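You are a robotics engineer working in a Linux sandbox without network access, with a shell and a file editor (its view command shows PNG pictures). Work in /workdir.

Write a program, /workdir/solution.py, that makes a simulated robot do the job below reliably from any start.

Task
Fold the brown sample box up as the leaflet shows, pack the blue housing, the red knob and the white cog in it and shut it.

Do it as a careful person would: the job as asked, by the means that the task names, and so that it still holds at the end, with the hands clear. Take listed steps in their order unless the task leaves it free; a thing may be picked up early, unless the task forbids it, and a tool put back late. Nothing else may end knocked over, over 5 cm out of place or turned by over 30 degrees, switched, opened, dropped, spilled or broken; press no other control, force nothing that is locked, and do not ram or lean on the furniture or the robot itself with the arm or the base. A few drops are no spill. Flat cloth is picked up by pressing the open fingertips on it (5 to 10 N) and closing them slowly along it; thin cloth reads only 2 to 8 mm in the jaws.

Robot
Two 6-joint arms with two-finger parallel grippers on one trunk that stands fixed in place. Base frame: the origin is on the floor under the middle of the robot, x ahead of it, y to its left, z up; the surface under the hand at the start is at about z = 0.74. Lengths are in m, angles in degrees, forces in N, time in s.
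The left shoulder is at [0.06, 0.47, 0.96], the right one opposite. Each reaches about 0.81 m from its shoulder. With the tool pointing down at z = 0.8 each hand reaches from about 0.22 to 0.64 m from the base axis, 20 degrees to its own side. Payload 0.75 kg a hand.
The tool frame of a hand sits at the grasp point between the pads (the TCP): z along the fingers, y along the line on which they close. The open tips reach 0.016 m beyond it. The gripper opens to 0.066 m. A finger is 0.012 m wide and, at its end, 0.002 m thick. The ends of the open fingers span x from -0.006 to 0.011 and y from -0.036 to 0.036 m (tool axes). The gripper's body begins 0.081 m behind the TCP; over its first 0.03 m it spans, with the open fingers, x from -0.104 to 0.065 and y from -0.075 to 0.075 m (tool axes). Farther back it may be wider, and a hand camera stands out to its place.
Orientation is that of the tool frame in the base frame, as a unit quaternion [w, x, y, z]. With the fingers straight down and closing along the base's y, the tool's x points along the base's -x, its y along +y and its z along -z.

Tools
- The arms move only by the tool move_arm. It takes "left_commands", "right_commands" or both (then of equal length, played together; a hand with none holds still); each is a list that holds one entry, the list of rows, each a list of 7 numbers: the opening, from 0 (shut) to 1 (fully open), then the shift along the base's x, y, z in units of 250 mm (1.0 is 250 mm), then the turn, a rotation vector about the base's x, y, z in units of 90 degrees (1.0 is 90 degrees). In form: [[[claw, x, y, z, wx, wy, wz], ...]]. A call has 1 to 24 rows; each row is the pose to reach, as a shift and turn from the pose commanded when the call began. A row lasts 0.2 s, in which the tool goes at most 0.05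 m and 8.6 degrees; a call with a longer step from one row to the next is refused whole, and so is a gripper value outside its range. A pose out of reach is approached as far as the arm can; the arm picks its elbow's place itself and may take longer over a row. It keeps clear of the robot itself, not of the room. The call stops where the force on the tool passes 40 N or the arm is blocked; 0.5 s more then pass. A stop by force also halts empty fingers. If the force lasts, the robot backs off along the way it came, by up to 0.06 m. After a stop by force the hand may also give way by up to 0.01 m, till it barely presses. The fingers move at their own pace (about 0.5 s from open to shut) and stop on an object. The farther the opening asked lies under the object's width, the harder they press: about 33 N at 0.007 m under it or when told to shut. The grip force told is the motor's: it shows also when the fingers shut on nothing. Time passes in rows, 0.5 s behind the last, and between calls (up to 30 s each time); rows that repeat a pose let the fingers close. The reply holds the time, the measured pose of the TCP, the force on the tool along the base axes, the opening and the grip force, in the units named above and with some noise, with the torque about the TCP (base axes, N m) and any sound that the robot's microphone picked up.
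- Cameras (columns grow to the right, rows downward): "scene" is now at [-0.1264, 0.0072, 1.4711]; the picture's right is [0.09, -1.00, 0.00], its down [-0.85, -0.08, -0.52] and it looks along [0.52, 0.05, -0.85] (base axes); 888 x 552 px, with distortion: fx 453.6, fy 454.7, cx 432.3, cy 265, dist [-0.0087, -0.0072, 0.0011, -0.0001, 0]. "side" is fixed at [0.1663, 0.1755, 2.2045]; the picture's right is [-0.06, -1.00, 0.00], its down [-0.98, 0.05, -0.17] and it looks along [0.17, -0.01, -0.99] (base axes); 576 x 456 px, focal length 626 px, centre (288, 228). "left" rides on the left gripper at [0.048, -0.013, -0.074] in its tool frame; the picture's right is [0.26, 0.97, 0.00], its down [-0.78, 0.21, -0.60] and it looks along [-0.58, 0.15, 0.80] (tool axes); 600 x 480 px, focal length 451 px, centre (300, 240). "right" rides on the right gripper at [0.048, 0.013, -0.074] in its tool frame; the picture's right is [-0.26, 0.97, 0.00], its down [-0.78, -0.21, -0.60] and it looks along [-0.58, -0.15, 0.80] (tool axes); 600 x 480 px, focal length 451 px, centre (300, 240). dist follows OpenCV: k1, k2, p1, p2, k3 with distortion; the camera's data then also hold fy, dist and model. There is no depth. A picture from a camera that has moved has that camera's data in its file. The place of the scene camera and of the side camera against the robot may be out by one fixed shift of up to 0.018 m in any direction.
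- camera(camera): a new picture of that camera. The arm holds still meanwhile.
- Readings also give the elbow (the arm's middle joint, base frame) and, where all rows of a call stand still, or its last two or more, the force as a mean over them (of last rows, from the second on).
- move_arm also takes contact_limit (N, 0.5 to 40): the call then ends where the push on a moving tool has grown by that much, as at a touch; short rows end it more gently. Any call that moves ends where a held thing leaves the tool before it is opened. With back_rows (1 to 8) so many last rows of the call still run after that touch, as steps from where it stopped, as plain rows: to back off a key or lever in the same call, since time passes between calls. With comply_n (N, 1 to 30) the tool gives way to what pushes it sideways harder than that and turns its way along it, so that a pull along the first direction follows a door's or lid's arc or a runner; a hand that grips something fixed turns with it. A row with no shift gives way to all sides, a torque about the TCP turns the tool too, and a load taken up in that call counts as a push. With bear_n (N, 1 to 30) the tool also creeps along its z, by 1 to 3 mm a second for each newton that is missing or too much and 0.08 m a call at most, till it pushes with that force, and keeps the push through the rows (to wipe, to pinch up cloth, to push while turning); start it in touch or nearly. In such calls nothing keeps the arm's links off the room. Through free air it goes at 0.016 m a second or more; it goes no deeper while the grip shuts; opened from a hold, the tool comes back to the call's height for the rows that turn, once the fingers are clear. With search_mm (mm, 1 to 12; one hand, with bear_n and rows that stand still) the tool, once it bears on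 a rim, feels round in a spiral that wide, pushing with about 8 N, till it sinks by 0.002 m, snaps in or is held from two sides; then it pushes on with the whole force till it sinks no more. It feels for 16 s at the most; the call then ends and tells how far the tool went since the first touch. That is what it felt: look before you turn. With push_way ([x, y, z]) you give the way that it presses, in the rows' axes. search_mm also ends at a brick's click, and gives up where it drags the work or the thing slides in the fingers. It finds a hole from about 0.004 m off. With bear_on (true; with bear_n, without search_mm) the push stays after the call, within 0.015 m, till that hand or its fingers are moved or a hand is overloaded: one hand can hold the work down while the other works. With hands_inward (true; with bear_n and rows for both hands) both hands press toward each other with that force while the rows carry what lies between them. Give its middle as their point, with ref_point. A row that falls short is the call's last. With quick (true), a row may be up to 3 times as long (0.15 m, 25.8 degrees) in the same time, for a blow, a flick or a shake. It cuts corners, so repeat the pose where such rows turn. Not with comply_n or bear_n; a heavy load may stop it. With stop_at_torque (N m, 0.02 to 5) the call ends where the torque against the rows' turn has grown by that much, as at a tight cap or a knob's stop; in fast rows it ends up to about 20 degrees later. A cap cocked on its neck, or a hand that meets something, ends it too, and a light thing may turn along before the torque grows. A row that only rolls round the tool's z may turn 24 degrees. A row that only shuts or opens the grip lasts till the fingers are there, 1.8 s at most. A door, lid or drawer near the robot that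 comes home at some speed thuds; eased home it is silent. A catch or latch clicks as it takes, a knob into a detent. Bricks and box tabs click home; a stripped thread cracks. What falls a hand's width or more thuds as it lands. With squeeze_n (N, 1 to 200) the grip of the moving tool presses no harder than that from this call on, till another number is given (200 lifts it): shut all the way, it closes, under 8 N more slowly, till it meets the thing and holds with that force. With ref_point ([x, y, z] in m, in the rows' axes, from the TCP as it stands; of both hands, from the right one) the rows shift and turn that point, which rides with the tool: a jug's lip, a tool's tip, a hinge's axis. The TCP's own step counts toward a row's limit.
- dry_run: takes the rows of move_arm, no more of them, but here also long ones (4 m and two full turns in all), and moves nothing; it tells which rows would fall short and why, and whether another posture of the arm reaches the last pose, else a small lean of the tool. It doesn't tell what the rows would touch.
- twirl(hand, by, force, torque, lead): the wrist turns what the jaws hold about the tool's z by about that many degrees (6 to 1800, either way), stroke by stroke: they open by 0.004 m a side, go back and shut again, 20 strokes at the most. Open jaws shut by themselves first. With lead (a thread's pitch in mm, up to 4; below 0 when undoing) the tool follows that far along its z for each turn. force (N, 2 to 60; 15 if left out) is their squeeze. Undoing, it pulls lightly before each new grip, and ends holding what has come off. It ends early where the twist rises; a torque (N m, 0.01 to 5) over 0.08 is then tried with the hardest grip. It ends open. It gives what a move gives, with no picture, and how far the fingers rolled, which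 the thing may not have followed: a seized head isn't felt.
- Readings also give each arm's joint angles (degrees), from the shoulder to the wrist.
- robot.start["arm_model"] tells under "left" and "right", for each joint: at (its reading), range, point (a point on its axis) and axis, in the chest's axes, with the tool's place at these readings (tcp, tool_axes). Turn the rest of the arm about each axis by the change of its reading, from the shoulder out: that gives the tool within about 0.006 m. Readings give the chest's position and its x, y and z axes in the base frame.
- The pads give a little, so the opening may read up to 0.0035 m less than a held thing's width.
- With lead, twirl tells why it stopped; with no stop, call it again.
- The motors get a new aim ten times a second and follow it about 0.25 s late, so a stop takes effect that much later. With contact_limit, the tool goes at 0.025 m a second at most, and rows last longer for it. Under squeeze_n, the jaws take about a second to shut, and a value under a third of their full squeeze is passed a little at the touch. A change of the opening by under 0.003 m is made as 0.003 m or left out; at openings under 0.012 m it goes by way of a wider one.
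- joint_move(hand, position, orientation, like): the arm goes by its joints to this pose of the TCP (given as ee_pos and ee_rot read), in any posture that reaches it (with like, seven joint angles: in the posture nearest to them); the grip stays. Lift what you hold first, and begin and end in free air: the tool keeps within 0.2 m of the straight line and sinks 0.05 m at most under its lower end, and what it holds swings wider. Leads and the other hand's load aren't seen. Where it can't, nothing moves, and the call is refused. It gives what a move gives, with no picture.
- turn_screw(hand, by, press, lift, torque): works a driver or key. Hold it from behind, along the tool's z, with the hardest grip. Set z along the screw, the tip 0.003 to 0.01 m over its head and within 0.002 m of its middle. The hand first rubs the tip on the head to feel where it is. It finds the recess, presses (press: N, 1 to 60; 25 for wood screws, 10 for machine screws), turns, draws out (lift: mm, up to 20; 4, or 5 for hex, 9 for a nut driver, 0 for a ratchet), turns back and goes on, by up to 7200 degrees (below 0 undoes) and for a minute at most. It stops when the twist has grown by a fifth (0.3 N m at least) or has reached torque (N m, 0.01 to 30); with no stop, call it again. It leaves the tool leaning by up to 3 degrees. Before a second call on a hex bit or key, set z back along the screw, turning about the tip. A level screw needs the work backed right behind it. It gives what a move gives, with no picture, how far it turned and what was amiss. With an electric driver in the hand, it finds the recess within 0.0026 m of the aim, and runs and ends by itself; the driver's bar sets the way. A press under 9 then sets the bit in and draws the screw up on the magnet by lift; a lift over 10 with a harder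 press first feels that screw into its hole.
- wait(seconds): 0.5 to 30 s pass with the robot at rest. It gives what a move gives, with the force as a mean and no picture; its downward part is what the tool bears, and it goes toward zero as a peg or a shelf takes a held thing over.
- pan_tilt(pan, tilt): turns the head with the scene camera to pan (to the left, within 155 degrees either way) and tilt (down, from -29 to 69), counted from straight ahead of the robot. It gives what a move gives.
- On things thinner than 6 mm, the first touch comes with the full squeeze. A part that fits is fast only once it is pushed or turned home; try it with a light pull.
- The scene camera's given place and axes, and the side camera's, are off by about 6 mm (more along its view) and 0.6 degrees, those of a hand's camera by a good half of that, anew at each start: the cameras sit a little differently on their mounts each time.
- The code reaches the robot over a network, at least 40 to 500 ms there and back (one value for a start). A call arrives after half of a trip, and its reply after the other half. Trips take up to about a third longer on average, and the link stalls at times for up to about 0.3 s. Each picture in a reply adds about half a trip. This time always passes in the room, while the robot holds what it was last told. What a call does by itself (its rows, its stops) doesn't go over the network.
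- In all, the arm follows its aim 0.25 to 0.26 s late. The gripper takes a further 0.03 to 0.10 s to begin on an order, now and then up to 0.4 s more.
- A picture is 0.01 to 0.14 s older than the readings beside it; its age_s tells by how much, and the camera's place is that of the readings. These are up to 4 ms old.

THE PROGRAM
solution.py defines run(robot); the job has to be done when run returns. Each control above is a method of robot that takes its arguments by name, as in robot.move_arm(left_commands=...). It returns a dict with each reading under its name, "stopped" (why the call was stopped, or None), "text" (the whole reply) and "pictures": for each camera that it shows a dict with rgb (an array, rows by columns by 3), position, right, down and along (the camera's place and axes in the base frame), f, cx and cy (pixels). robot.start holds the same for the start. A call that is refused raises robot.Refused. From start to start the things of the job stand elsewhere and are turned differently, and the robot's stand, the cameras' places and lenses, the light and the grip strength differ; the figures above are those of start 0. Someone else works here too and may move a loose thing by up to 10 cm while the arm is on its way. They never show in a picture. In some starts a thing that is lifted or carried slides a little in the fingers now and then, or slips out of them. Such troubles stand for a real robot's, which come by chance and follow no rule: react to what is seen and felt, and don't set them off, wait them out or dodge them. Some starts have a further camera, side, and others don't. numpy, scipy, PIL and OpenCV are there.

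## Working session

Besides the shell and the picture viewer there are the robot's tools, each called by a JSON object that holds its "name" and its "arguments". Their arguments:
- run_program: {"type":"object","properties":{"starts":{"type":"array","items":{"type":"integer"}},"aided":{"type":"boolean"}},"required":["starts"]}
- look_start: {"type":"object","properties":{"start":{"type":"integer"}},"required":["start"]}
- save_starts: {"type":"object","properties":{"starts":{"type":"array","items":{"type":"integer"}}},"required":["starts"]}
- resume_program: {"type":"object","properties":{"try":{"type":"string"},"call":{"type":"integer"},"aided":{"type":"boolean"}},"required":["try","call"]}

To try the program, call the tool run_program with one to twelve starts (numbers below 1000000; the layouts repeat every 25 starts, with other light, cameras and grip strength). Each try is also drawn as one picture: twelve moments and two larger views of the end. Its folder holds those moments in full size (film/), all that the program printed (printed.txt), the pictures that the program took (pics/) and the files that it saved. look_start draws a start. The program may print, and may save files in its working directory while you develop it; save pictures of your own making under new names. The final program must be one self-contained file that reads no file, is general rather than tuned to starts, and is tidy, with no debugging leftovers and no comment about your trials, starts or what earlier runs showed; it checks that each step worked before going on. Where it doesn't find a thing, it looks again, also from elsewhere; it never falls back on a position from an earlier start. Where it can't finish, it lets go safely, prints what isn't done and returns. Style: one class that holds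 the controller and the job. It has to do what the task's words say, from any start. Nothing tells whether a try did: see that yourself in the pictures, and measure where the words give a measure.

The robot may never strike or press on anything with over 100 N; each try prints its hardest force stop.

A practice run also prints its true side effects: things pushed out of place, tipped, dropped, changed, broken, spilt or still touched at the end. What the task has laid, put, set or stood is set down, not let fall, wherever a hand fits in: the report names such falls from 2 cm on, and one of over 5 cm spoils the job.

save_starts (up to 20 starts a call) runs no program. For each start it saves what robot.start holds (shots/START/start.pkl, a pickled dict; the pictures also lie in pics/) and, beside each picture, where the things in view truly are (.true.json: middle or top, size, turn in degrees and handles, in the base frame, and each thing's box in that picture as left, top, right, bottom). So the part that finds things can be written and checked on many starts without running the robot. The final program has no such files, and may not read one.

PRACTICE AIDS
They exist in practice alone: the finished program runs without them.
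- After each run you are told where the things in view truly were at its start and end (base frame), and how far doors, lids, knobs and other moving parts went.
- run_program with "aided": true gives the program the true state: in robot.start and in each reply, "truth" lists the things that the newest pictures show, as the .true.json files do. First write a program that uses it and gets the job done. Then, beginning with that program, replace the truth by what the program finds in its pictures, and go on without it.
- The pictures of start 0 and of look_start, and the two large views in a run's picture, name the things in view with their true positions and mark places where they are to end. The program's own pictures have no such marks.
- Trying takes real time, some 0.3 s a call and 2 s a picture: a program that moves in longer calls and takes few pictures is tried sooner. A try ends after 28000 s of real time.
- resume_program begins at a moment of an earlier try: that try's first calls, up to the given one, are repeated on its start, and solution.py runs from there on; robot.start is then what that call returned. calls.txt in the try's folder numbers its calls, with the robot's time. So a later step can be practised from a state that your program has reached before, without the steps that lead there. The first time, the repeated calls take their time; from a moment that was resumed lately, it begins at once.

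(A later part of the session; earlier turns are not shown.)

```bash
cd /workdir; cat src/c_motion.py
```

```text
# ---------------------------------------------------------------- the job

class BoxPacker:
    """Drives both arms, keeps an estimate of the box and of the arms' errors, and does the job."""

    def __init__(self, robot):
        self.robot = robot
        self.arms = {hand: SimpleNamespace(sign=sign, shoulder=np.array([0.06, -0.47 * sign, 0.96]), bias=np.zeros(6),
                                           way=np.zeros(6), push=NONE, at=NONE, parked=False, lost=True)
                     for hand, sign in zip(HANDS, (-1, 1))}
        self.x = np.zeros(35)
        self.x[0] = 0.4
        self.spread = np.diag(np.r_[[1e-4] * 17, [0.01, 0.015, 0.015, 0.03, 0.03, 0.05] * 2,
                                    0.012, 0.012, 0.014, 0.01, 0.01, 0.01] ** 2)
        self.items, self.expected, self.prised, self.held = {}, {}, dict.fromkeys(FLAPS, 0), None
        self.leaflet = np.array([0.55, 0, TABLE]), np.array([-1.0, 0, 0]), 0.6
        self.table = SimpleNamespace(front=0.26, right=-0.6, left=0.6)
        self.clicked = False
        self.read(robot.start)
        for hand, arm in self.arms.items():
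            picture = robot.start['pictures'].get(hand) or self.picture(hand)
            p, R = arm.read
            arm.mount = ((np.array(picture['position']) - p) @ R, R.T @ camera_axes(picture))
            arm.opening = min(arm.width, OPEN)
            self.adopt(hand)

    # ------------------------------------------------------------ moving

    def read(self, reply):
        for hand, arm in self.arms.items():
            w, *xyz = reply[hand + '_ee_rot']
            arm.read = np.array(reply[hand + '_ee_pos']), Rotation.from_quat([*xyz, w]).as_matrix()
            arm.q = inverse(arm, *arm.read)
            arm.width = reply[hand + '_gripper_width']
            arm.force = np.array(reply[hand + '_force'])  # dev
        self.clicked |= bool(re.search(r'heard:.*click', reply.get('text', '')))
        return reply

    def picture(self, camera):
        picture = dict(self.robot.camera(camera=camera)['pictures'][camera], camera=camera)
        return picture if camera in HANDS else dict(picture, rgb=balanced(picture['rgb']))

    def pose(self, hand):
        """Where the tool truly is, as far as is known."""
        arm = self.arms[hand]
        return forward(arm, arm.q + self.x[JOINTS[hand]])

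    def adopt(self, hand):
        """Takes the measured pose as the commanded one, as the robot does after a stop."""
        arm = self.arms[hand]
        arm.sent, arm.aim, arm.push, arm.lost = arm.read, arm.q.copy(), NONE, True
        arm.p, arm.R = self.pose(hand)

    def command(self, hand, p, R, push):
        """The pose to send so that the soft arm, with its friction and sag, gets to p, R and pushes so."""
        arm = self.arms[hand]
        q = inverse(arm, p, R) - self.x[JOINTS[hand]]
        arm.way = np.clip(arm.way + (q - arm.aim) / (0.1 * RAD), -1, 1)
        arm.aim = q
        jacobian = forward(arm, q, True)
        upper, fore = UPPER * np.sin(q[1] + BEND), FORE * np.sin(q[1] + q[2])
        load = np.array([0, 2 * upper + fore, fore, 0, 0, 0]) + 0.06 * jacobian[3:].T @ np.cross(UP, R[:, 2])
        give = jacobian.T @ np.r_[push, np.cross(R @ arm.at, push)] / STIFFNESS
        return forward(arm, q + arm.bias + (STICTION + DRAG * np.abs(load)) * arm.way - SAG * load + give)

    def move(self, hand, waypoints, step=0.035, turn=7, hold=0, loose=True, **options):
        """Runs a hand through waypoints (TCP, axes, opening, push); what is None or left out stays as it is."""
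        arm = self.arms[hand]
        arm.parked = False
        rows = [(*arm.sent, arm.opening)]
        for waypoint in waypoints:
            p0, R0, w0, f0 = start = arm.p, arm.R, arm.opening, arm.push
            p1, R1, w1, f1 = [old if new is None else new for old, new in zip(start, (*waypoint, None, None, None))]
            swing = rotvec(R1 @ R0.T)
            count = int(max(np.linalg.norm(p1 - p0) / step, np.linalg.norm(swing) / RAD / turn) - 1e-6) + 1
            for t in np.arange(1, count + 1) / count:
                p, R = self.command(hand, p0 + (p1 - p0) * t, rot(swing * t) @ R0, f0 + (f1 - f0) * t)
                last_p, last_R, _ = rows[-1]
                change = rotvec(R @ last_R.T)
                parts = int(max(np.linalg.norm(p - last_p) / 0.049, np.linalg.norm(change) / RAD / 8.5)) + 1
                rows += [(last_p + (p - last_p) * s, rot(change * s) @ last_R, w0 + (w1 - w0) * t)
                         for s in np.arange(1, parts + 1) / parts]
            arm.p, arm.R, arm.opening, arm.push = p1, R1, w1, f1
        rows = rows[1:] + [rows[-1]] * hold
        while rows:
            part, rows = rows[:24], rows[24:]
            commands = [[float(np.clip(w / OPEN, 0, 1)), *((p - arm.sent[0]) / 0.25).tolist(),
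                         *(rotvec(R @ arm.sent[1].T) / (np.pi / 2)).tolist()] for p, R, w in part]
            reply = self.read(self.robot.move_arm(**{hand + '_commands': [commands]}, **options))
            arm.sent, stop = part[-1][:2], reply['stopped'] or ''
            if loose and 'left the tool' in stop:
                row = re.search(r'row (\d+)', stop)
                done = int(np.clip(int(row[1]), 1, len(part))) if row else len(part)
                arm.sent, rows = part[done - 1][:2], part[done:] + rows
                for each in OTHER[hand], hand:
                    self.anchor(each)
            elif stop or 'out of reach' in reply['text']:
                for each in HANDS:
                    self.adopt(each)
                arm.opening = arm.width
                raise RuntimeError(f"the {hand} hand was stopped: {stop or 'out of reach'}")

    def go(self, hand, p=None, R=None, opening=None, push=None, **options):
        self.move(hand, [(p, R, opening, push)], **options)

    def rise(self, hand, height, **options):
        self.go(hand, self.arms[hand].p + UP * height, push=NONE, **options)

    def settle(self, hand):
        """Learns what is left of the arm's resting error in free air and takes it out."""
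        arm = self.arms[hand]
        for _ in range(2):
            if np.linalg.norm(self.pose(hand)[0] - arm.p) < MM:
                break
            error = arm.aim - arm.q
            off = np.abs(error) > 0.08 * RAD
            arm.bias += error * off * (np.abs(arm.way) > 0.99)
            arm.way[off] = np.sign(error[off])
            self.go(hand, hold=1)

    def anchor(self, hand):
        """Sends the commanded pose as an absolute one, since a stop makes the robot forget it."""
        arm = self.arms[hand]
        p, R = arm.sent
        x, y, z, w = Rotation.from_matrix(R).as_quat()
        q = inverse(arm, p, R) / RAD * [arm.sign, 1, 1, arm.sign, 1, arm.sign]
        self.read(self.robot.joint_move(hand=hand, position=p.tolist(), orientation=[w, x, y, z],
                                        like=[q[0], q[1], 0, *q[2:]]))
        arm.lost = False

    def feel_floor(self, hand):
        """Presses lightly down and tells how much higher than thought the hand comes to rest."""
        self.go(hand, push=-UP * 6, hold=1)
        return self.pose(hand)[0][2] - self.arms[hand].p[2]

    # ------------------------------------------------------------ choosing poses

    def balls(self, hand, keys=None):
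        """The room a hand takes up now, or over some key poses."""
        arm = self.arms[hand]
        return np.vstack([hand_balls(arm, *key[:3]) for key in keys or [(arm.p, arm.R, arm.opening)]])

    def room(self, balls, others=()):
        """The free room round each ball: to the table, the deck, the leaflet, what stands aside, items and other balls."""
        centre, radius = balls[:, :3], balls[:, 3]
        deck = np.hypot(np.maximum(centre[:, 0] - 0.17, 0), np.maximum(centre[:, 2] - 0.83, 0)) - 0.014
        foot, facing, half = self.leaflet
        leaflet = np.hypot(np.maximum((centre - foot) @ (facing + 0.35 * UP) / 1.06, 0),
                           np.maximum(np.abs((centre - foot) @ np.cross(UP, facing)) - half, 0))
        aside = np.minimum(centre[:, 1] - self.table.right, self.table.left - centre[:, 1]) + 0.04
        aside = np.hypot(np.maximum(aside, 0), np.maximum(centre[:, 2] - 0.95, 0))
        items = np.array([[*item.centre, item.radius] for item in self.items.values()])
        return np.minimum.reduce([centre[:, 2] - TABLE - radius, deck - radius, leaflet - radius, aside - radius,
                                  ball_gap(balls, items), ball_gap(balls, others) - 0.012])

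    def clearance(self, balls, others=()):
        return min(self.room(balls, others).min(), card_gap(panel_frames(self.x), balls).min())

    def choose(self, keys, dislike, others=(), touching=0.016, limit=np.inf, **choices):
        """The best mix of choices, by its dislike and by reach and clearance at its key poses."""
        options = [SimpleNamespace(**dict(zip(choices, mix))) for mix in product(*choices.values())]
        best, least = None, limit
        for option in sorted(options, key=dislike):
            arm, worst = self.arms[option.hand], 0
            if dislike(option) >= least:
                break
            for p, R, width, x in keys(option):
                balls = hand_balls(arm, p, R, width)[4:]
                card = card_gap(panel_frames(x), balls)
                gaps = np.array([self.room(balls, others).min(), card[6:].min(), card[:6].min() + touching])
                worst = max(worst, strain(arm, p, R) + over((0.012 - gaps) / 0.009).sum())
                if dislike(option) + worst >= least:
                    break
            else:
                best, least = option, dislike(option) + worst
                best.cost = least
        return best

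    def travel(self, hand, p, R, opening):
        """Takes a free hand to a pose by its joints, over whatever is in the way."""
        arm, others = self.arms[hand], self.balls(OTHER[hand])
        routes = []
        for leave, arrive in sorted(product((0, 0.04, 0.09, 0.15, 0.22), repeat=2), key=sum):
            q0, q1 = inverse(arm, arm.p + UP * leave, arm.R), inverse(arm, p + UP * arrive, R)
            count = int((np.abs(q1 - q0) / RAD / [4, 5, 6, 8, 8, 8]).max()) + 1
            route = [(*forward(arm, q0 + (q1 - q0) * t), arm.opening + (opening - arm.opening) * t)
                     for t in np.linspace(0, 1, count + 1)]
            gap = min(self.clearance(hand_balls(arm, *key), others) for key in route)
            routes.append((gap, route))
            if gap > 0.02:
                break
        route = max(routes, key=lambda entry: entry[0])[1]
        self.move(hand, [(*key, NONE) for key in route] + [(p, R)], step=0.045, turn=8.4, hold=1, squeeze_n=200)
        if arm.lost:
            self.anchor(hand)

    def park(self, hand):
        arm = self.arms[hand]
        if not arm.parked:
            self.travel(hand, np.array([0.31, -0.45 * arm.sign, 0.99]), aim(5 * arm.sign, 0), arm.opening)
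            arm.parked = True

    def heading(self, hand, p):
        d = p - self.arms[hand].shoulder
        return np.arctan2(d[1], d[0]) / RAD
```

```bash
cd /workdir; cat src/e_skill.py
```

```text
    # ------------------------------------------------------------ skills

    def approach(self, hand, p, R, opening, height=0.04):
        """Hovers over a pose and corrects arm and box by the hand's camera."""
        self.travel(hand, p + UP * height, R, opening)
        self.settle(hand)
        self.loosen(POSE, [0.002, 0.002, 0.01])
        if not self.look(self.picture(hand)):
            raise RuntimeError('the box is not as it was seen')

    def holding(self, o):
        point = on_panel(self.x, o.panel, o.u, o.v, 1.5)
        R = aim(self.heading(o.hand, point) + o.turn, o.lean, o.roll)
        return tip_at(point, R), R

    def plan_hold(self, hand, work, spots, limit=np.inf):
        """The best way for a hand to pin the box at one of some spots while the other goes through key poses."""
        def keys(o):
            o.panel, o.u, o.v, _ = spots[o.spot]
            p, R = self.holding(o)
            return [(p, R, 0, key[3]) for key in work] + [(p + UP * 0.04, R, 0, self.x)]

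        return self.choose(keys, lambda o: spots[o.spot][3] + abs(o.turn) / 200 + abs(o.lean - 25) / 100
                           + abs(o.roll) / 400 + 9 * (o.lean * abs(o.roll) > 2400),
                           self.balls(OTHER[hand], work), 0.004, limit, hand=[hand], spot=range(len(spots)),
                           turn=(0, 20, -20, 40, -40, 60, -60), lean=(15, 25, 35, 45), roll=(0, 45, -45, 90, -90))

    def plan(self, keys, dislike, spots, **choices):
        """The best way for one hand to do some work, and for the other to pin the box meanwhile."""
        ways = [self.choose(keys, dislike, hand=[hand], side=[side], **choices) for hand in HANDS for side in (1, -1)]
        best, least = None, np.inf
        for o in sorted(ways, key=lambda o: o.cost):
            hold = o.cost < least - 0.5 and self.plan_hold(OTHER[o.hand], keys(o), spots, least - o.cost)
            if hold:
                best, least = (o, hold), o.cost + hold.cost
        return best

    def spots(self, panel, us, vs, near):
        """Places to pin a panel at, each with a dislike that grows with its distance from a point of the blank."""
        return [(panel, u, v, np.hypot(u - near[0], v - near[1]) / 125) for u in us for v in vs]

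    def hold_down(self, o, force=14):
        """Pins the box to the table with shut fingers."""
        hand = o.hand
        self.park(OTHER[hand])
        self.approach(hand, *self.holding(o), 0)
        p, R = self.holding(o)
        self.go(hand, p + UP * 0.008, R, step=0.02, hold=1)
        self.settle(hand)
        self.arms[hand].at = np.array([0, 0, TIP])
        self.move(hand, [(p,), (None, None, None, -UP * force)], step=0.005, hold=1)
        self.arms[hand].way[:] = 0
        self.go(hand)

    def let_go(self, hand):
        self.move(hand, [(None, None, None, NONE), (self.arms[hand].p + UP * 0.05,)], step=0.02)

    def at_edge(self, o, name, shape, tilt, back=0.0, deep=1.0):
        """The pose and the push with which one open finger bears on a flap's edge or, past upright, on its face."""
        x = bent(self.x, shape)
        c, way, normal, axis = crease(x, name, o.along)
        out = np.cross(UP, axis)
        slope = (np.arctan2(way[2], way @ out) / RAD + 90) % 360 - 90
        R, down = across(out, axis, o.side, o.lean, tilt), -rot(axis * tilt * RAD) @ UP
        edge = c + way * FLAPS[name].length * MM + normal * CARD / 2
        depth = np.interp(slope - tilt, [36, 58, 72, 90, 150], [0.006, 0.014, 0.02, 0.02, 0.014]) * deep
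        if slope <= 90 + tilt:
            point = edge + down * min(depth, (edge[2] - TABLE) / -down[2])
            push = np.cross(axis, down) * -np.interp(slope - tilt, [35, 60, 90], [10, 6, 3])
        else:
            point, push = edge - way * depth, -normal * np.interp(slope, [90, 155], [3, 9])
        if back:
            point = point + out * (back + max((edge - point) @ out, 0))
        return tip_at(point + UP * o.floor, R, o.side * OPEN / 2), R, OPEN, push, x

    def plan_edge(self, name, pose, shapes, **choices):
        flap = FLAPS[name]
        edges = {along: crease(bent(self.x, {name: 0}), name, along) for along in flap.spots}
        overhang = {along: (c + way * flap.length * MM)[0] < self.table.front + 0.01 for along, (c, way, *_) in edges.items()}

        def keys(o):
            return [(p, R, w, x) for p, R, w, _, x in (pose(o, shape) for shape in shapes[::-3] + shapes[:1])]

        def dislike(o):
            return (abs(abs(o.lean) - 10) / 40 + flap.spots.index(o.along) / 20 + 6 * overhang[o.along]
                    + sum(values.index(getattr(o, key)) / 4 for key, values in choices.items()))

        near = [a or b for a, b in zip(PANELS[name][2], (flap.spots[0],) * 2)]
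        return self.plan(keys, dislike, self.spots(*flap.hold, near), along=flap.spots, floor=[0.0],
                         lean=(0, 8, -8, 15, -15, 25, -25, 35, -35), **choices)

    def reach_edge(self, name, pose, shapes, force, **choices):
        """Pins the box with one hand and brings a finger of the other to a flap's edge."""
        o, hold = self.plan_edge(name, pose, shapes, **choices)
        hand, arm = o.hand, self.arms[o.hand]
        self.hold_down(hold, force)
        self.approach(hand, *pose(o, shapes[0], 0.01)[:3])
        p, R = pose(o, shapes[0], 0.01)[:2]
        self.go(hand, p + UP * 0.007, R, step=0.02, hold=1)
        self.settle(hand)
        arm.at = np.array([0, o.side * OPEN / 2, TIP])
        self.go(hand, p, step=0.005)
        if p[2] - tip_at(NONE, R, o.side * OPEN / 2)[2] < TABLE + 0.002:
            o.floor = self.feel_floor(hand)
        return o

    def prise(self, name, shapes, force):
        """Bends a flat flap off the table: a finger presses so hard on its edge that friction lifts it."""
        def pose(o, shape, back=0.0):
            return self.at_edge(o, name, shape, o.ramp, back, 0)

        o = self.reach_edge(name, pose, shapes, 20, ramp=(-12, -7))
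        hand, inward = o.hand, np.cross(crease(self.x, name, 0)[3], UP)
        self.expected = {crease: (0, angle * 0.4, angle + 6) for crease, angle in shapes[-1].items()}
        self.prised[name] += 1
        self.go(OTHER[hand], push=-UP * 20 - inward * force / 3)
        self.move(hand, [(*pose(o, shapes[0])[:3], inward * 3 - UP * 4), (None, None, None, inward * force - UP * 3)],
                  step=0.004, hold=1)
        self.move(hand, [(*pose(o, shape)[:3], inward * force + UP) for shape in shapes], hold=1)
        self.note('prised')
        self.move(hand, [(None, None, None, NONE), pose(o, shapes[-1], 0.012)[:3]])
        self.withdraw(hand)

    def sweep(self, name, shapes, dwell, strength=1.0, ramps=(-14, -7), tilts=(0,)):
        """Carries a raised flap's edge through some shapes with one finger."""
        def pose(o, shape, back=0.0, force=strength):
            tilt = np.interp(sum(shape.values()), [28, 70], [o.ramp, o.tilt])
            p, R, width, push, x = self.at_edge(o, name, shape, tilt, back)
            return p, R, width, push * force, x

        o = self.reach_edge(name, pose, shapes, 17, ramp=ramps, tilt=tilts)
        self.expected = {crease: (0, max(set_angle(angle), self.angle(crease)), max(angle * 0.8, 45))
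                         for crease, angle in shapes[-1].items()}
        if FLAPS[name] is SIDE:
            self.expected.update({ear: (-13, -13, -13) for ear in EARS if PANELS[ear][0] == name and self.angle(ear) < 5})
        self.go(o.hand, *pose(o, shapes[0], force=0)[:4], step=0.004)
        self.move(o.hand, [pose(o, shape)[:4] for shape in shapes], hold=1)
        self.dwell(dwell)
        back = [shape for shape in shapes[::-1] if sum(shape.values()) > 0.45 * sum(shapes[-1].values())]
        self.move(o.hand, [pose(o, shape, force=0)[:4] for shape in back] + [pose(o, back[-1], 0.012, 0)[:4]])
        self.withdraw(o.hand)

    def withdraw(self, hand):
        self.rise(hand, 0.06)
        self.park(hand)
        self.let_go(OTHER[hand])

    def dwell(self, seconds):
        """Keeps a fold pressed, so that its crease sets."""
        while seconds > 0:
            self.read(self.robot.wait(seconds=float(np.clip(seconds, 0.5, 30))))
            seconds -= 30

    def path(self, names, *stages):
        """Shapes that lead from the present angles of some creases through stages, in small steps."""
        stages, shapes = np.array([[self.angle(name) for name in names], *stages], float), []
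        for a, b in zip(stages, stages[1:]):
            shapes += list(np.linspace(a, b, int(np.abs(b - a).sum() / 7) + 2)[bool(shapes):])
        return [dict(zip(names, shape)) for shape in shapes]

    def fold_ear(self, name, goal=154, dwell=6):
        """Takes an ear by its faces and turns it about its crease."""
        side = PANELS[name][0]
        shapes = self.path([name], [goal])

        def pose(o, shape):
            x = bent(self.x, {**shape, side: np.interp(shape[name], [20, 80], [self.angle(side), 94])})
            c, way, normal, _ = crease(x, name, -106 if 'left' in name else 106)
            slant = np.tan(o.lean * RAD)
            R = frame(-crease(x, side, 0)[1] - way * slant, normal * o.side)
            return c + way * (0.036 - 0.019 * slant) - R[:, 2] * TIP, R, 0.004, x

        def keys(o):
            return [pose(o, shape) for shape in shapes[::-3] + shapes[:1]]

        spots = self.spots('base', (-40, 0, 40), np.array([0, 30, 60, 108]) * -np.sign(PANELS[name][2][1]), (0, 0))
        o, hold = self.plan(keys, lambda o: abs(o.lean) / 40, spots, lean=(0, 10, -10, 20, -20, 30))
        hand = o.hand
        self.hold_down(hold, 15)
        self.approach(hand, *pose(o, shapes[0])[:2], 0.036, 0.06)
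        self.go(hand, *pose(o, shapes[0])[:2], step=0.02, hold=1)
        self.settle(hand)
        self.go(hand, opening=0, hold=5, squeeze_n=25)
        self.note('clamped')
        self.expected = {name: (-20, 85, 100)}
        self.move(hand, [pose(o, shape)[:2] for shape in shapes[1:]], hold=1)
        self.dwell(dwell)
        self.move(hand, [pose(o, shape)[:2] for shape in shapes[::-1] if shape[name] > 84])
        self.go(hand, opening=0.024, hold=2)
        self.withdraw(hand)

    def raise_front(self):
        _, top, inner = [self.angle(name) for name in FRONT]
        shapes = self.path(FRONT, (15, top + 5, inner + 5), (92, top + 7, inner + 7))
        self.sweep('inner wall', shapes, 4, 0.4, (-45, -35), (-45, -35, -25))

    def roll_front(self):
        """With one finger behind the front wall and one on the inner wall, rolls the wall over and clicks it home."""
        wall, top = self.angle('front wall'), self.angle('wall top', 'inner wall')
        stages = between([(wall - 8, top - 5, 40, -58), (80, max(top, 45), 42, -58), (90, max(top, 80), 42, -35),
                          (90, 110, 42, -10), (90, 135, 41, 5), (90, 152, 41, 12)], 3)
        pinches = (90, 162, 41, 8), (90, 172, 40, 2), (90, 180, 39, -3), (90, 180, 41, 3), (90, 180, 43, 8)

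        def pose(o, stage):
            wall, top, radius, tilt = stage
            x = bent(self.x, dict(zip(FRONT, (wall, min(top * 0.65, 90), top - min(top * 0.65, 90)))))
            c, way, normal, axis = crease(x, 'inner wall', o.along)
            tip, R = c + way * radius * MM + normal * CARD / 2, across(np.cross(UP, axis), axis, o.side, o.lean, tilt)
            c, way, normal, _ = crease(x, 'front wall', o.along)
            corner, closing = c + way * 0.053 + normal * CARD / 2 - tip, R[:, 1] * o.side
            width = min(max(corner @ closing, corner @ normal / max(closing @ normal, 0.1)), OPEN)
            return tip_at(tip, R, -o.side * width / 2), R, width, x

        def keys(o):
            return [pose(o, stage) for stage in stages[::3]]

        o, hold = self.plan(keys, lambda o: abs(o.along) / 100 + abs(o.lean) / 30,
                            self.spots('base', (-30, 0, 30), (10, 35, 55), (0, 10)), along=(0, 15, -15),
                            lean=(0, 10, -10, 20, -20))
        hand = o.hand
        self.hold_down(hold)
        p, R, width, _ = pose(o, stages[0])
        self.approach(hand, p - R[:, 2] * 0.03, R, width, 0)
        self.go(hand, *pose(o, stages[0])[:3], step=0.02, hold=1)
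        self.settle(hand)
        self.expected, self.clicked = dict(zip(FRONT, ((40, 80, 90), (0, 56, 90), (0, 35, 100)))), False
        self.move(hand, [(*pose(o, stage)[:3], -UP * np.interp(stage[1], [80, 130], [0, 3])) for stage in stages],
                  step=0.008, turn=5, hold=1)
        self.note('roll')
        for stage in pinches:
            self.go(hand, *pose(o, stage)[:2], 0, NONE, turn=3, hold=3, squeeze_n=200)
            self.note('pinch')
            if self.clicked and stage[1] == 180:
                self.expected = {}
                self.assume(LOCKED, 0.01)
                break
        self.go(hand, opening=0.03, hold=3)
        self.withdraw(hand)

    def on_way(self, goal, share):
        """The box's pose part way to a goal, kept off the leaflet."""
        x, (foot, facing, half) = self.x.copy(), self.leaflet
        x[POSE] += np.r_[goal[:2] - x[:2], wrap(goal[2] - x[2])] * share
        rim = on_edges(panel_frames(x)) - foot
        gap = (rim @ facing)[np.abs(rim @ np.cross(UP, facing)) < half].min(initial=1)
        return x[POSE] + facing * max(0.012 - gap, 0) * min(share * 5, 1)

    def slide_box(self, name, goal):
        """Takes the box by an upright wall and slides it as far towards a pose as one grip allows."""
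        def pose(o, share):
            x = self.x.copy()
            x[POSE] = self.on_way(goal, share)
            c, way, _, axis = crease(x, name, o.along)
            R = across(np.cross(UP, axis), axis, o.side, o.lean, self.angle(name) - 90)
            return tip_at(c + way * 0.026, R), R, 0.02, x

        def keys(o):
            return [pose(o, o.share * t) for t in (0, 0.5, 1)]

        o = self.choose(keys, lambda o: abs(o.along) / 150 + abs(o.lean) / 60 + 4 * (1 - o.share), hand=HANDS,
                        along=(0, 40, -40), side=(1, -1), lean=(0, 15, -15, 30, -30, 40, -40), share=(1, 0.7, 0.4))
        hand = o.hand
        self.park(OTHER[hand])
        self.approach(hand, *pose(o, 0)[:2], 0.04, 0.05)
        self.go(hand, *pose(o, 0)[:2], step=0.02, hold=1)
        self.settle(hand)
        self.go(hand, opening=0, hold=5, squeeze_n=15)
        self.move(hand, [pose(o, share)[:2] for share in np.linspace(0, o.share, 9)[1:]], step=0.012, turn=3, hold=1)
        self.x[POSE] = self.on_way(goal, o.share)
        self.go(hand, opening=0.04, hold=2)
        self.rise(hand, 0.06)

    def grip_front(self, hand, work):
        """Clamps the front wall from the side, clear of the lid's way and of the other hand."""
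        def pose(o, back=0.0):
            c, _, normal, axis = crease(self.x, 'front wall', o.along)
            R = across(normal, axis, o.side, o.lean, 0)
            return tip_at(c - normal * 0.0034 + UP * o.height, R) - R[:, 2] * back, R

        def keys(o):
            return ([(*pose(o), 0.01, key[3]) for key in work]
                    + [(*pose(o, back), 0.022, work[-1][3]) for back in (0, 0.03, 0.07)])

        o = self.choose(keys, lambda o: abs(o.along) / 300 + abs(o.lean) / 100 + o.height * 20, self.balls(OTHER[hand], work),
                        hand=[hand], along=(-55, -45, -30, 30, 45, 55), side=(1, -1), height=(0.024, 0.032),
                        lean=(30, -30, 40, -40, 48, -48, 55, -55))
        self.approach(hand, *pose(o, 0.06), 0.04, 0)
        self.go(hand, *pose(o), step=0.02, hold=1)
        self.settle(hand)
        self.go(hand, opening=0, hold=5, squeeze_n=25)

    def back_off(self, hand, opening, distance):
        arm = self.arms[hand]
        self.go(hand, opening=opening, hold=2)
        self.go(hand, arm.p - arm.R[:, 2] * distance, push=NONE, step=0.025)
        self.park(hand)

    def raise_lid(self, hand):
        """Takes the lid by its flap and bends it up far enough for a finger to get under it."""
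        start, flap = np.array([self.angle('back wall'), self.angle('lid')]), self.angle('lid flap')

        def pose(o, t):
            wall, lid = start + ((38, 10) - start) * t
            x = bent(self.x, {'back wall': wall, 'lid': lid, 'lid flap': flap - 6 * t})
            c, way, _, axis = crease(x, 'lid flap', o.along)
            R = across(np.cross(UP, axis), axis, o.side, o.lean, wall + lid + flap - 6 * t - 90)
            return tip_at(c + way * 0.02, R), R, 0.004, x

        o = self.choose(lambda o: [pose(o, t) for t in (0, 0.5, 1)], lambda o: abs(o.along) / 100 + abs(o.lean) / 40,
                        self.balls(OTHER[hand]), hand=[hand], along=(0, 25, -25), side=(1, -1), lean=(0, 15, -15, 30, -30))
        p, R = pose(o, 0)[:2]
        self.approach(hand, p - R[:, 2] * 0.05, R, 0.03, 0)
        self.go(hand, *pose(o, 0)[:2], step=0.02, hold=1)
        self.settle(hand)
        self.go(hand, opening=0, hold=5, squeeze_n=15)
        self.move(hand, [pose(o, t)[:2] for t in np.linspace(0, 1, 11)[1:]], hold=1)
        self.dwell(5)
        self.move(hand, [pose(o, t)[:2] for t in np.linspace(1, 0.35, 6)[1:]])
        self.assume({'back wall': 11, 'lid': 0}, 3)
        self.back_off(hand, 0.03, 0.05)

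    def on_lid(self, o, stage):
        """The pose in which shut fingertips bear on the lid from behind."""
        wall, lid, radius, lean = stage
        x = bent(self.x, {'back wall': wall, 'lid': lid})
        c, way, normal, _ = crease(x, 'lid', 0)
        R = aim(self.x[2] / RAD - 90 + o.turn, lean, o.roll)
        return c + way * radius * MM + normal * 0.004 - R[:, 2] * TIP, R, 0, x

    def swing_lid(self, shut):
        """One hand clamps the front wall while the other pushes the lid up from behind: upright, or on over the box."""
        wall, lid = self.angle('back wall'), self.angle('lid')
        start = (wall - 3, lid - 5, 130, 55) if wall + lid > 14 else (9, -4, 135, 55)
        route = [(40, 14, 135, 55), (70, 18, 130, 55), (90, 22, 125, 50)] + [(90, 46, 122, 45)] * shut
        rising = between([start] + [(a, max(b, lid + 4), *rest) for a, b, *rest in route if a > wall + 5], 3)
        closing = between([rising[-1], (90, 66, 112, 40)], 3) if shut else []
        o = self.choose(lambda o: [self.on_lid(o, stage) for stage in (rising + closing)[::3]],
                        lambda o: abs(o.turn) / 40 + abs(o.roll) / 200, hand=HANDS, turn=(0, 15, -15, 30, -30),
                        roll=(0, 45, -45, 90, -90))
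        hand = o.hand
        self.park(hand)
        self.grip_front(OTHER[hand], [self.on_lid(o, stage) for stage in rising[::3]])
        self.expected = {'back wall': (0, 50, 90), 'lid': (0, 40 if shut else 6, 90)}
        if wall + lid <= 14:
            self.raise_lid(hand)
        p, R = self.on_lid(o, rising[0])[:2]
        self.approach(hand, p + rot_z(self.x[2]) @ [0, 0.05, 0], R, 0, 0)
        self.go(hand, *self.on_lid(o, rising[0])[:2], step=0.02, hold=1)
        self.move(hand, [self.on_lid(o, stage)[:2] for stage in rising[1:]], step=0.02, hold=1)
        self.note('lid')
        if shut:
            self.x = self.on_lid(o, rising[-1])[3]
            self.back_off(OTHER[hand], 0.022, 0.08)
            self.move(hand, [self.on_lid(o, stage)[:2] for stage in closing[1:]], step=0.012, hold=1)
            self.x = self.on_lid(o, closing[-1])[3]
            self.tuck_flap(OTHER[hand])
        else:
            self.dwell(5)
            self.move(hand, [self.on_lid(o, stage)[:2] for stage in rising[:0:-1] if stage[0] > 35], step=0.02)
            self.x = bent(self.x, {'back wall': 50, 'lid': 6})
            self.back_off(hand, 0, 0.04)
            self.back_off(OTHER[hand], 0.022, 0.08)

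    def tuck_flap(self, hand):
        """Takes the lid over, one finger on it and one on its flap, and tucks that in while the other hand backs the box."""
        backer, ahead, rest, lid = OTHER[hand], self.x[2] / RAD - 90, self.angle('lid flap'), self.angle('lid')

        def straddle(o, lid, flap, radius, width=0.052, lift=0.0):
            x = bent(self.x, {'back wall': 90, 'lid': lid, 'lid flap': flap})
            c, way, normal, axis = crease(x, 'lid flap', 0)
            _, along, top, _ = crease(x, 'lid', 0)
            tip = c + way * radius * MM + normal * CARD / 2
            depth = (c - tip) @ top + CARD / 2
            R = rot(axis * (np.arcsin(depth / width) + lift * RAD)) @ frame(-top, -along * o.side)
            return tip_at(tip, R, -o.side * width / 2), R, width, x

        def pressing(o, lid):
            x = bent(self.x, {'back wall': 90, 'lid': lid, 'lid flap': 92})
            R = aim(ahead, 3, 90 * -o.side)
            return tip_at(on_panel(x, 'lid', 0, 240, -1.5), R, o.side * OPEN / 2), R, OPEN, x

        def backing(o, back=0.0):
            R = aim(ahead, o.lean, o.roll)
            return on_panel(self.x, 'base', 0, 85 + back, 41) - R @ [0.001, 0, TIP], R, 0, self.x

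        o = self.choose(lambda o: [straddle(o, lid, rest, 26, lift=35), straddle(o, 78, 101, 26), pressing(o, 90)],
                        lambda o: 0, hand=[hand], side=(1, -1))
        b = self.choose(lambda b: [backing(b)], lambda b: abs(b.lean - 55) / 40, self.balls(hand, [pressing(o, 90)]),
                        hand=[backer], lean=(45, 55, 65), roll=(90, -90, 0))
        p, R, width, _ = straddle(o, lid, rest, 26, lift=35)
        self.approach(hand, p - R[:, 2] * 0.03, R, width, 0)
        p = straddle(o, lid, rest, 26, lift=35)[0]
        self.go(hand, p + UP * 0.007, R, step=0.015, hold=1)
        self.settle(hand)
        self.go(hand, *straddle(o, lid + 1, rest + 5, 26, lift=30)[:3], step=0.004, hold=1)
        self.rise(backer, 0.03, step=0.01)
        self.travel(backer, *backing(b, 25)[:3])
        self.settle(backer)
        self.go(backer, *backing(b)[:3], step=0.008, hold=1)
        self.note('backed')
        self.go(hand, *straddle(o, lid + 1, rest + 5, 26)[:3], hold=1)
        for lid, flap, radius in (67, 80, 28), (67, 94, 29), (68, 109, 30), (73, 108, 30), (78, 103, 26):
            p, R, _, x = straddle(o, lid, flap, radius)
            push = -crease(x, 'lid flap', 0)[2] * np.interp(flap, [rest, 104], [0, 6])
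            self.go(hand, p, R, None, push, step=0.005, hold=1)
            self.go(backer, push=-push * [1, 1, 0])
            self.note('tuck')
        self.go(backer, push=NONE)
        self.go(hand, *pressing(o, 79)[:3], -UP * 2, step=0.005, hold=2)
        self.note('eased')
        self.move(hand, [(*pressing(o, 85)[:3], -UP * 4), (*pressing(o, 90)[:3], -UP * 5)], step=0.005, hold=2)
        self.x = bent(pressing(o, 90)[3], {'lid flap': 80})
        self.expected = {'back wall': (30, 90, 90), 'lid': (18, 90, 96)}
        self.dwell(5)
        self.let_go(hand)
        self.note('free')
        self.back_off(backer, 0, 0.04)
        self.park(hand)

    def transfer(self, name, spots):
        """Picks an item up and sets it down on the best of some spots, carrying it as low as can be."""
        item, oblong = self.items.pop(name), name == 'housing'

        def pose(o, spot=None, height=ITEMS[name].grip):
            point = np.r_[item.centre[:2], self.floor(item.centre)] if spot is None else spot
            ahead = self.heading(o.hand, point)
            if spot is None and oblong:
                ahead += (item.yaw / RAD - ahead + 90) % 180 - 90
            R = aim(ahead + (o.turn if spot is None else o.spin), o.lean)
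            p = point - R[:, 2] * 0.012
            p[2] = tip_at(point + UP * height, R)[2]
            return p, R

        o = self.choose(lambda o: [(*pose(o), OPEN, self.x), (*pose(o, spots[o.spot]), ITEMS[name].width + 0.01, self.x)],
                        lambda o: o.spot / 10 + abs(o.turn) / 200 + abs(o.spin) / 200 + abs(o.lean) / 40, hand=HANDS,
                        spot=range(len(spots)), turn=(0, 180) if oblong else (0, 30, -30, 60, -60, 90, -90),
                        spin=(0, 20, -20, 40, -40, 65, -65, 90, -90), lean=(0, 10, -10, 20, -20, 30, 40))
        hand, arm, planned = o.hand, self.arms[o.hand], item
        self.items[name], (p, R) = item, pose(o)
        self.park(OTHER[hand])
        self.travel(hand, p + R @ [0.025, 0, -0.065], R, OPEN)
        self.settle(hand)
        item = self.sight_item(name, self.picture(hand))
        if not item or np.linalg.norm(item.centre - planned.centre) > 0.03:
            raise RuntimeError(f'the {name} is not where it was seen')
        p, R = min((pose(SimpleNamespace(**{**vars(o), 'turn': o.turn + turn}), None, 0) for turn in (0, 180)),
                   key=lambda grasp: np.linalg.norm(rotvec(grasp[1] @ R.T)))
        self.go(hand, p - R[:, 2] * 0.035, R, step=0.02, hold=1)
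        self.settle(hand)
        self.go(hand, p, step=0.012)
        floor = self.feel_floor(hand)
        self.note(f'floor {floor * 1e3:.0f}')
        if floor > 0.009:
            raise RuntimeError(f'a finger came down on the {name}')
        self.go(hand, p + UP * (floor + ITEMS[name].grip), push=NONE, hold=1)
        self.go(hand, opening=0, hold=5, squeeze_n=20)
        self.note('gripped')
        if arm.width < 0.01:
            raise RuntimeError(f'the {name} was not caught')
        self.held = hand
        del self.items[name]
        self.carry(hand, item, spots[o.spot], *pose(o, spots[o.spot]))
        item.centre = spots[o.spot] + UP * 0.01
        self.items[name] = item
        self.set_down(hand)

    def carry(self, hand, item, spot, p1, R1):
        arm, start = self.arms[hand], np.r_[item.centre[:2], self.floor(item.centre)]
        ring = np.array([[np.cos(a), np.sin(a), 0, 0] for a in np.arange(10) * np.pi / 5] + [[0] * 4]) * item.radius
        route, heights, swing = [], [], rotvec(R1 @ arm.R.T)
        for t in np.linspace(0, 1, int(np.linalg.norm(p1 - arm.p) / 0.015) + 3):
            p, R = arm.p + (p1 - arm.p) * t, rot(swing * t) @ arm.R
            balls = np.vstack([hand_balls(arm, p, R, arm.width), ring + [*(start + (spot - start) * t), 0]])
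            route.append((p, R))
            tight = [h for h in np.arange(0.008, 0.26, 0.006) if card_gap(panel_frames(self.x), balls + [0, 0, h, 0]).min() < 0.01]
            free = [h for h in np.arange(0.014, 0.12, 0.006) if self.room(balls + [0, 0, h, 0]).min() > 0.008]
            heights.append(max(max(tight, default=0) + 0.006, min(free, default=0.06)))
        heights = [max(heights[max(0, i - 1):i + 2]) for i in range(len(heights))]
        self.move(hand, [(p + UP * h, R) for (p, R), h in zip(route, heights)], step=0.025, hold=1, loose=False)
        self.settle(hand)
        self.go(hand, p1, step=0.012, hold=1, loose=False)
        if arm.width < 0.01:
            raise RuntimeError('the item slipped from the fingers')

    def set_down(self, hand):
        self.feel_floor(hand)
        self.note('set down')
        self.go(hand, opening=min(OPEN, self.arms[hand].width + 0.01), push=NONE, hold=2)
        self.held = None
        self.rise(hand, 0.07, step=0.025)

    def floor(self, point):
        """The height of what lies under a point: the table, or the box's bottom."""
        return TABLE + CARD * (card_gap(panel_frames(self.x), np.array([[*point[:2], TABLE, 0]]))[0] < MM)
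```

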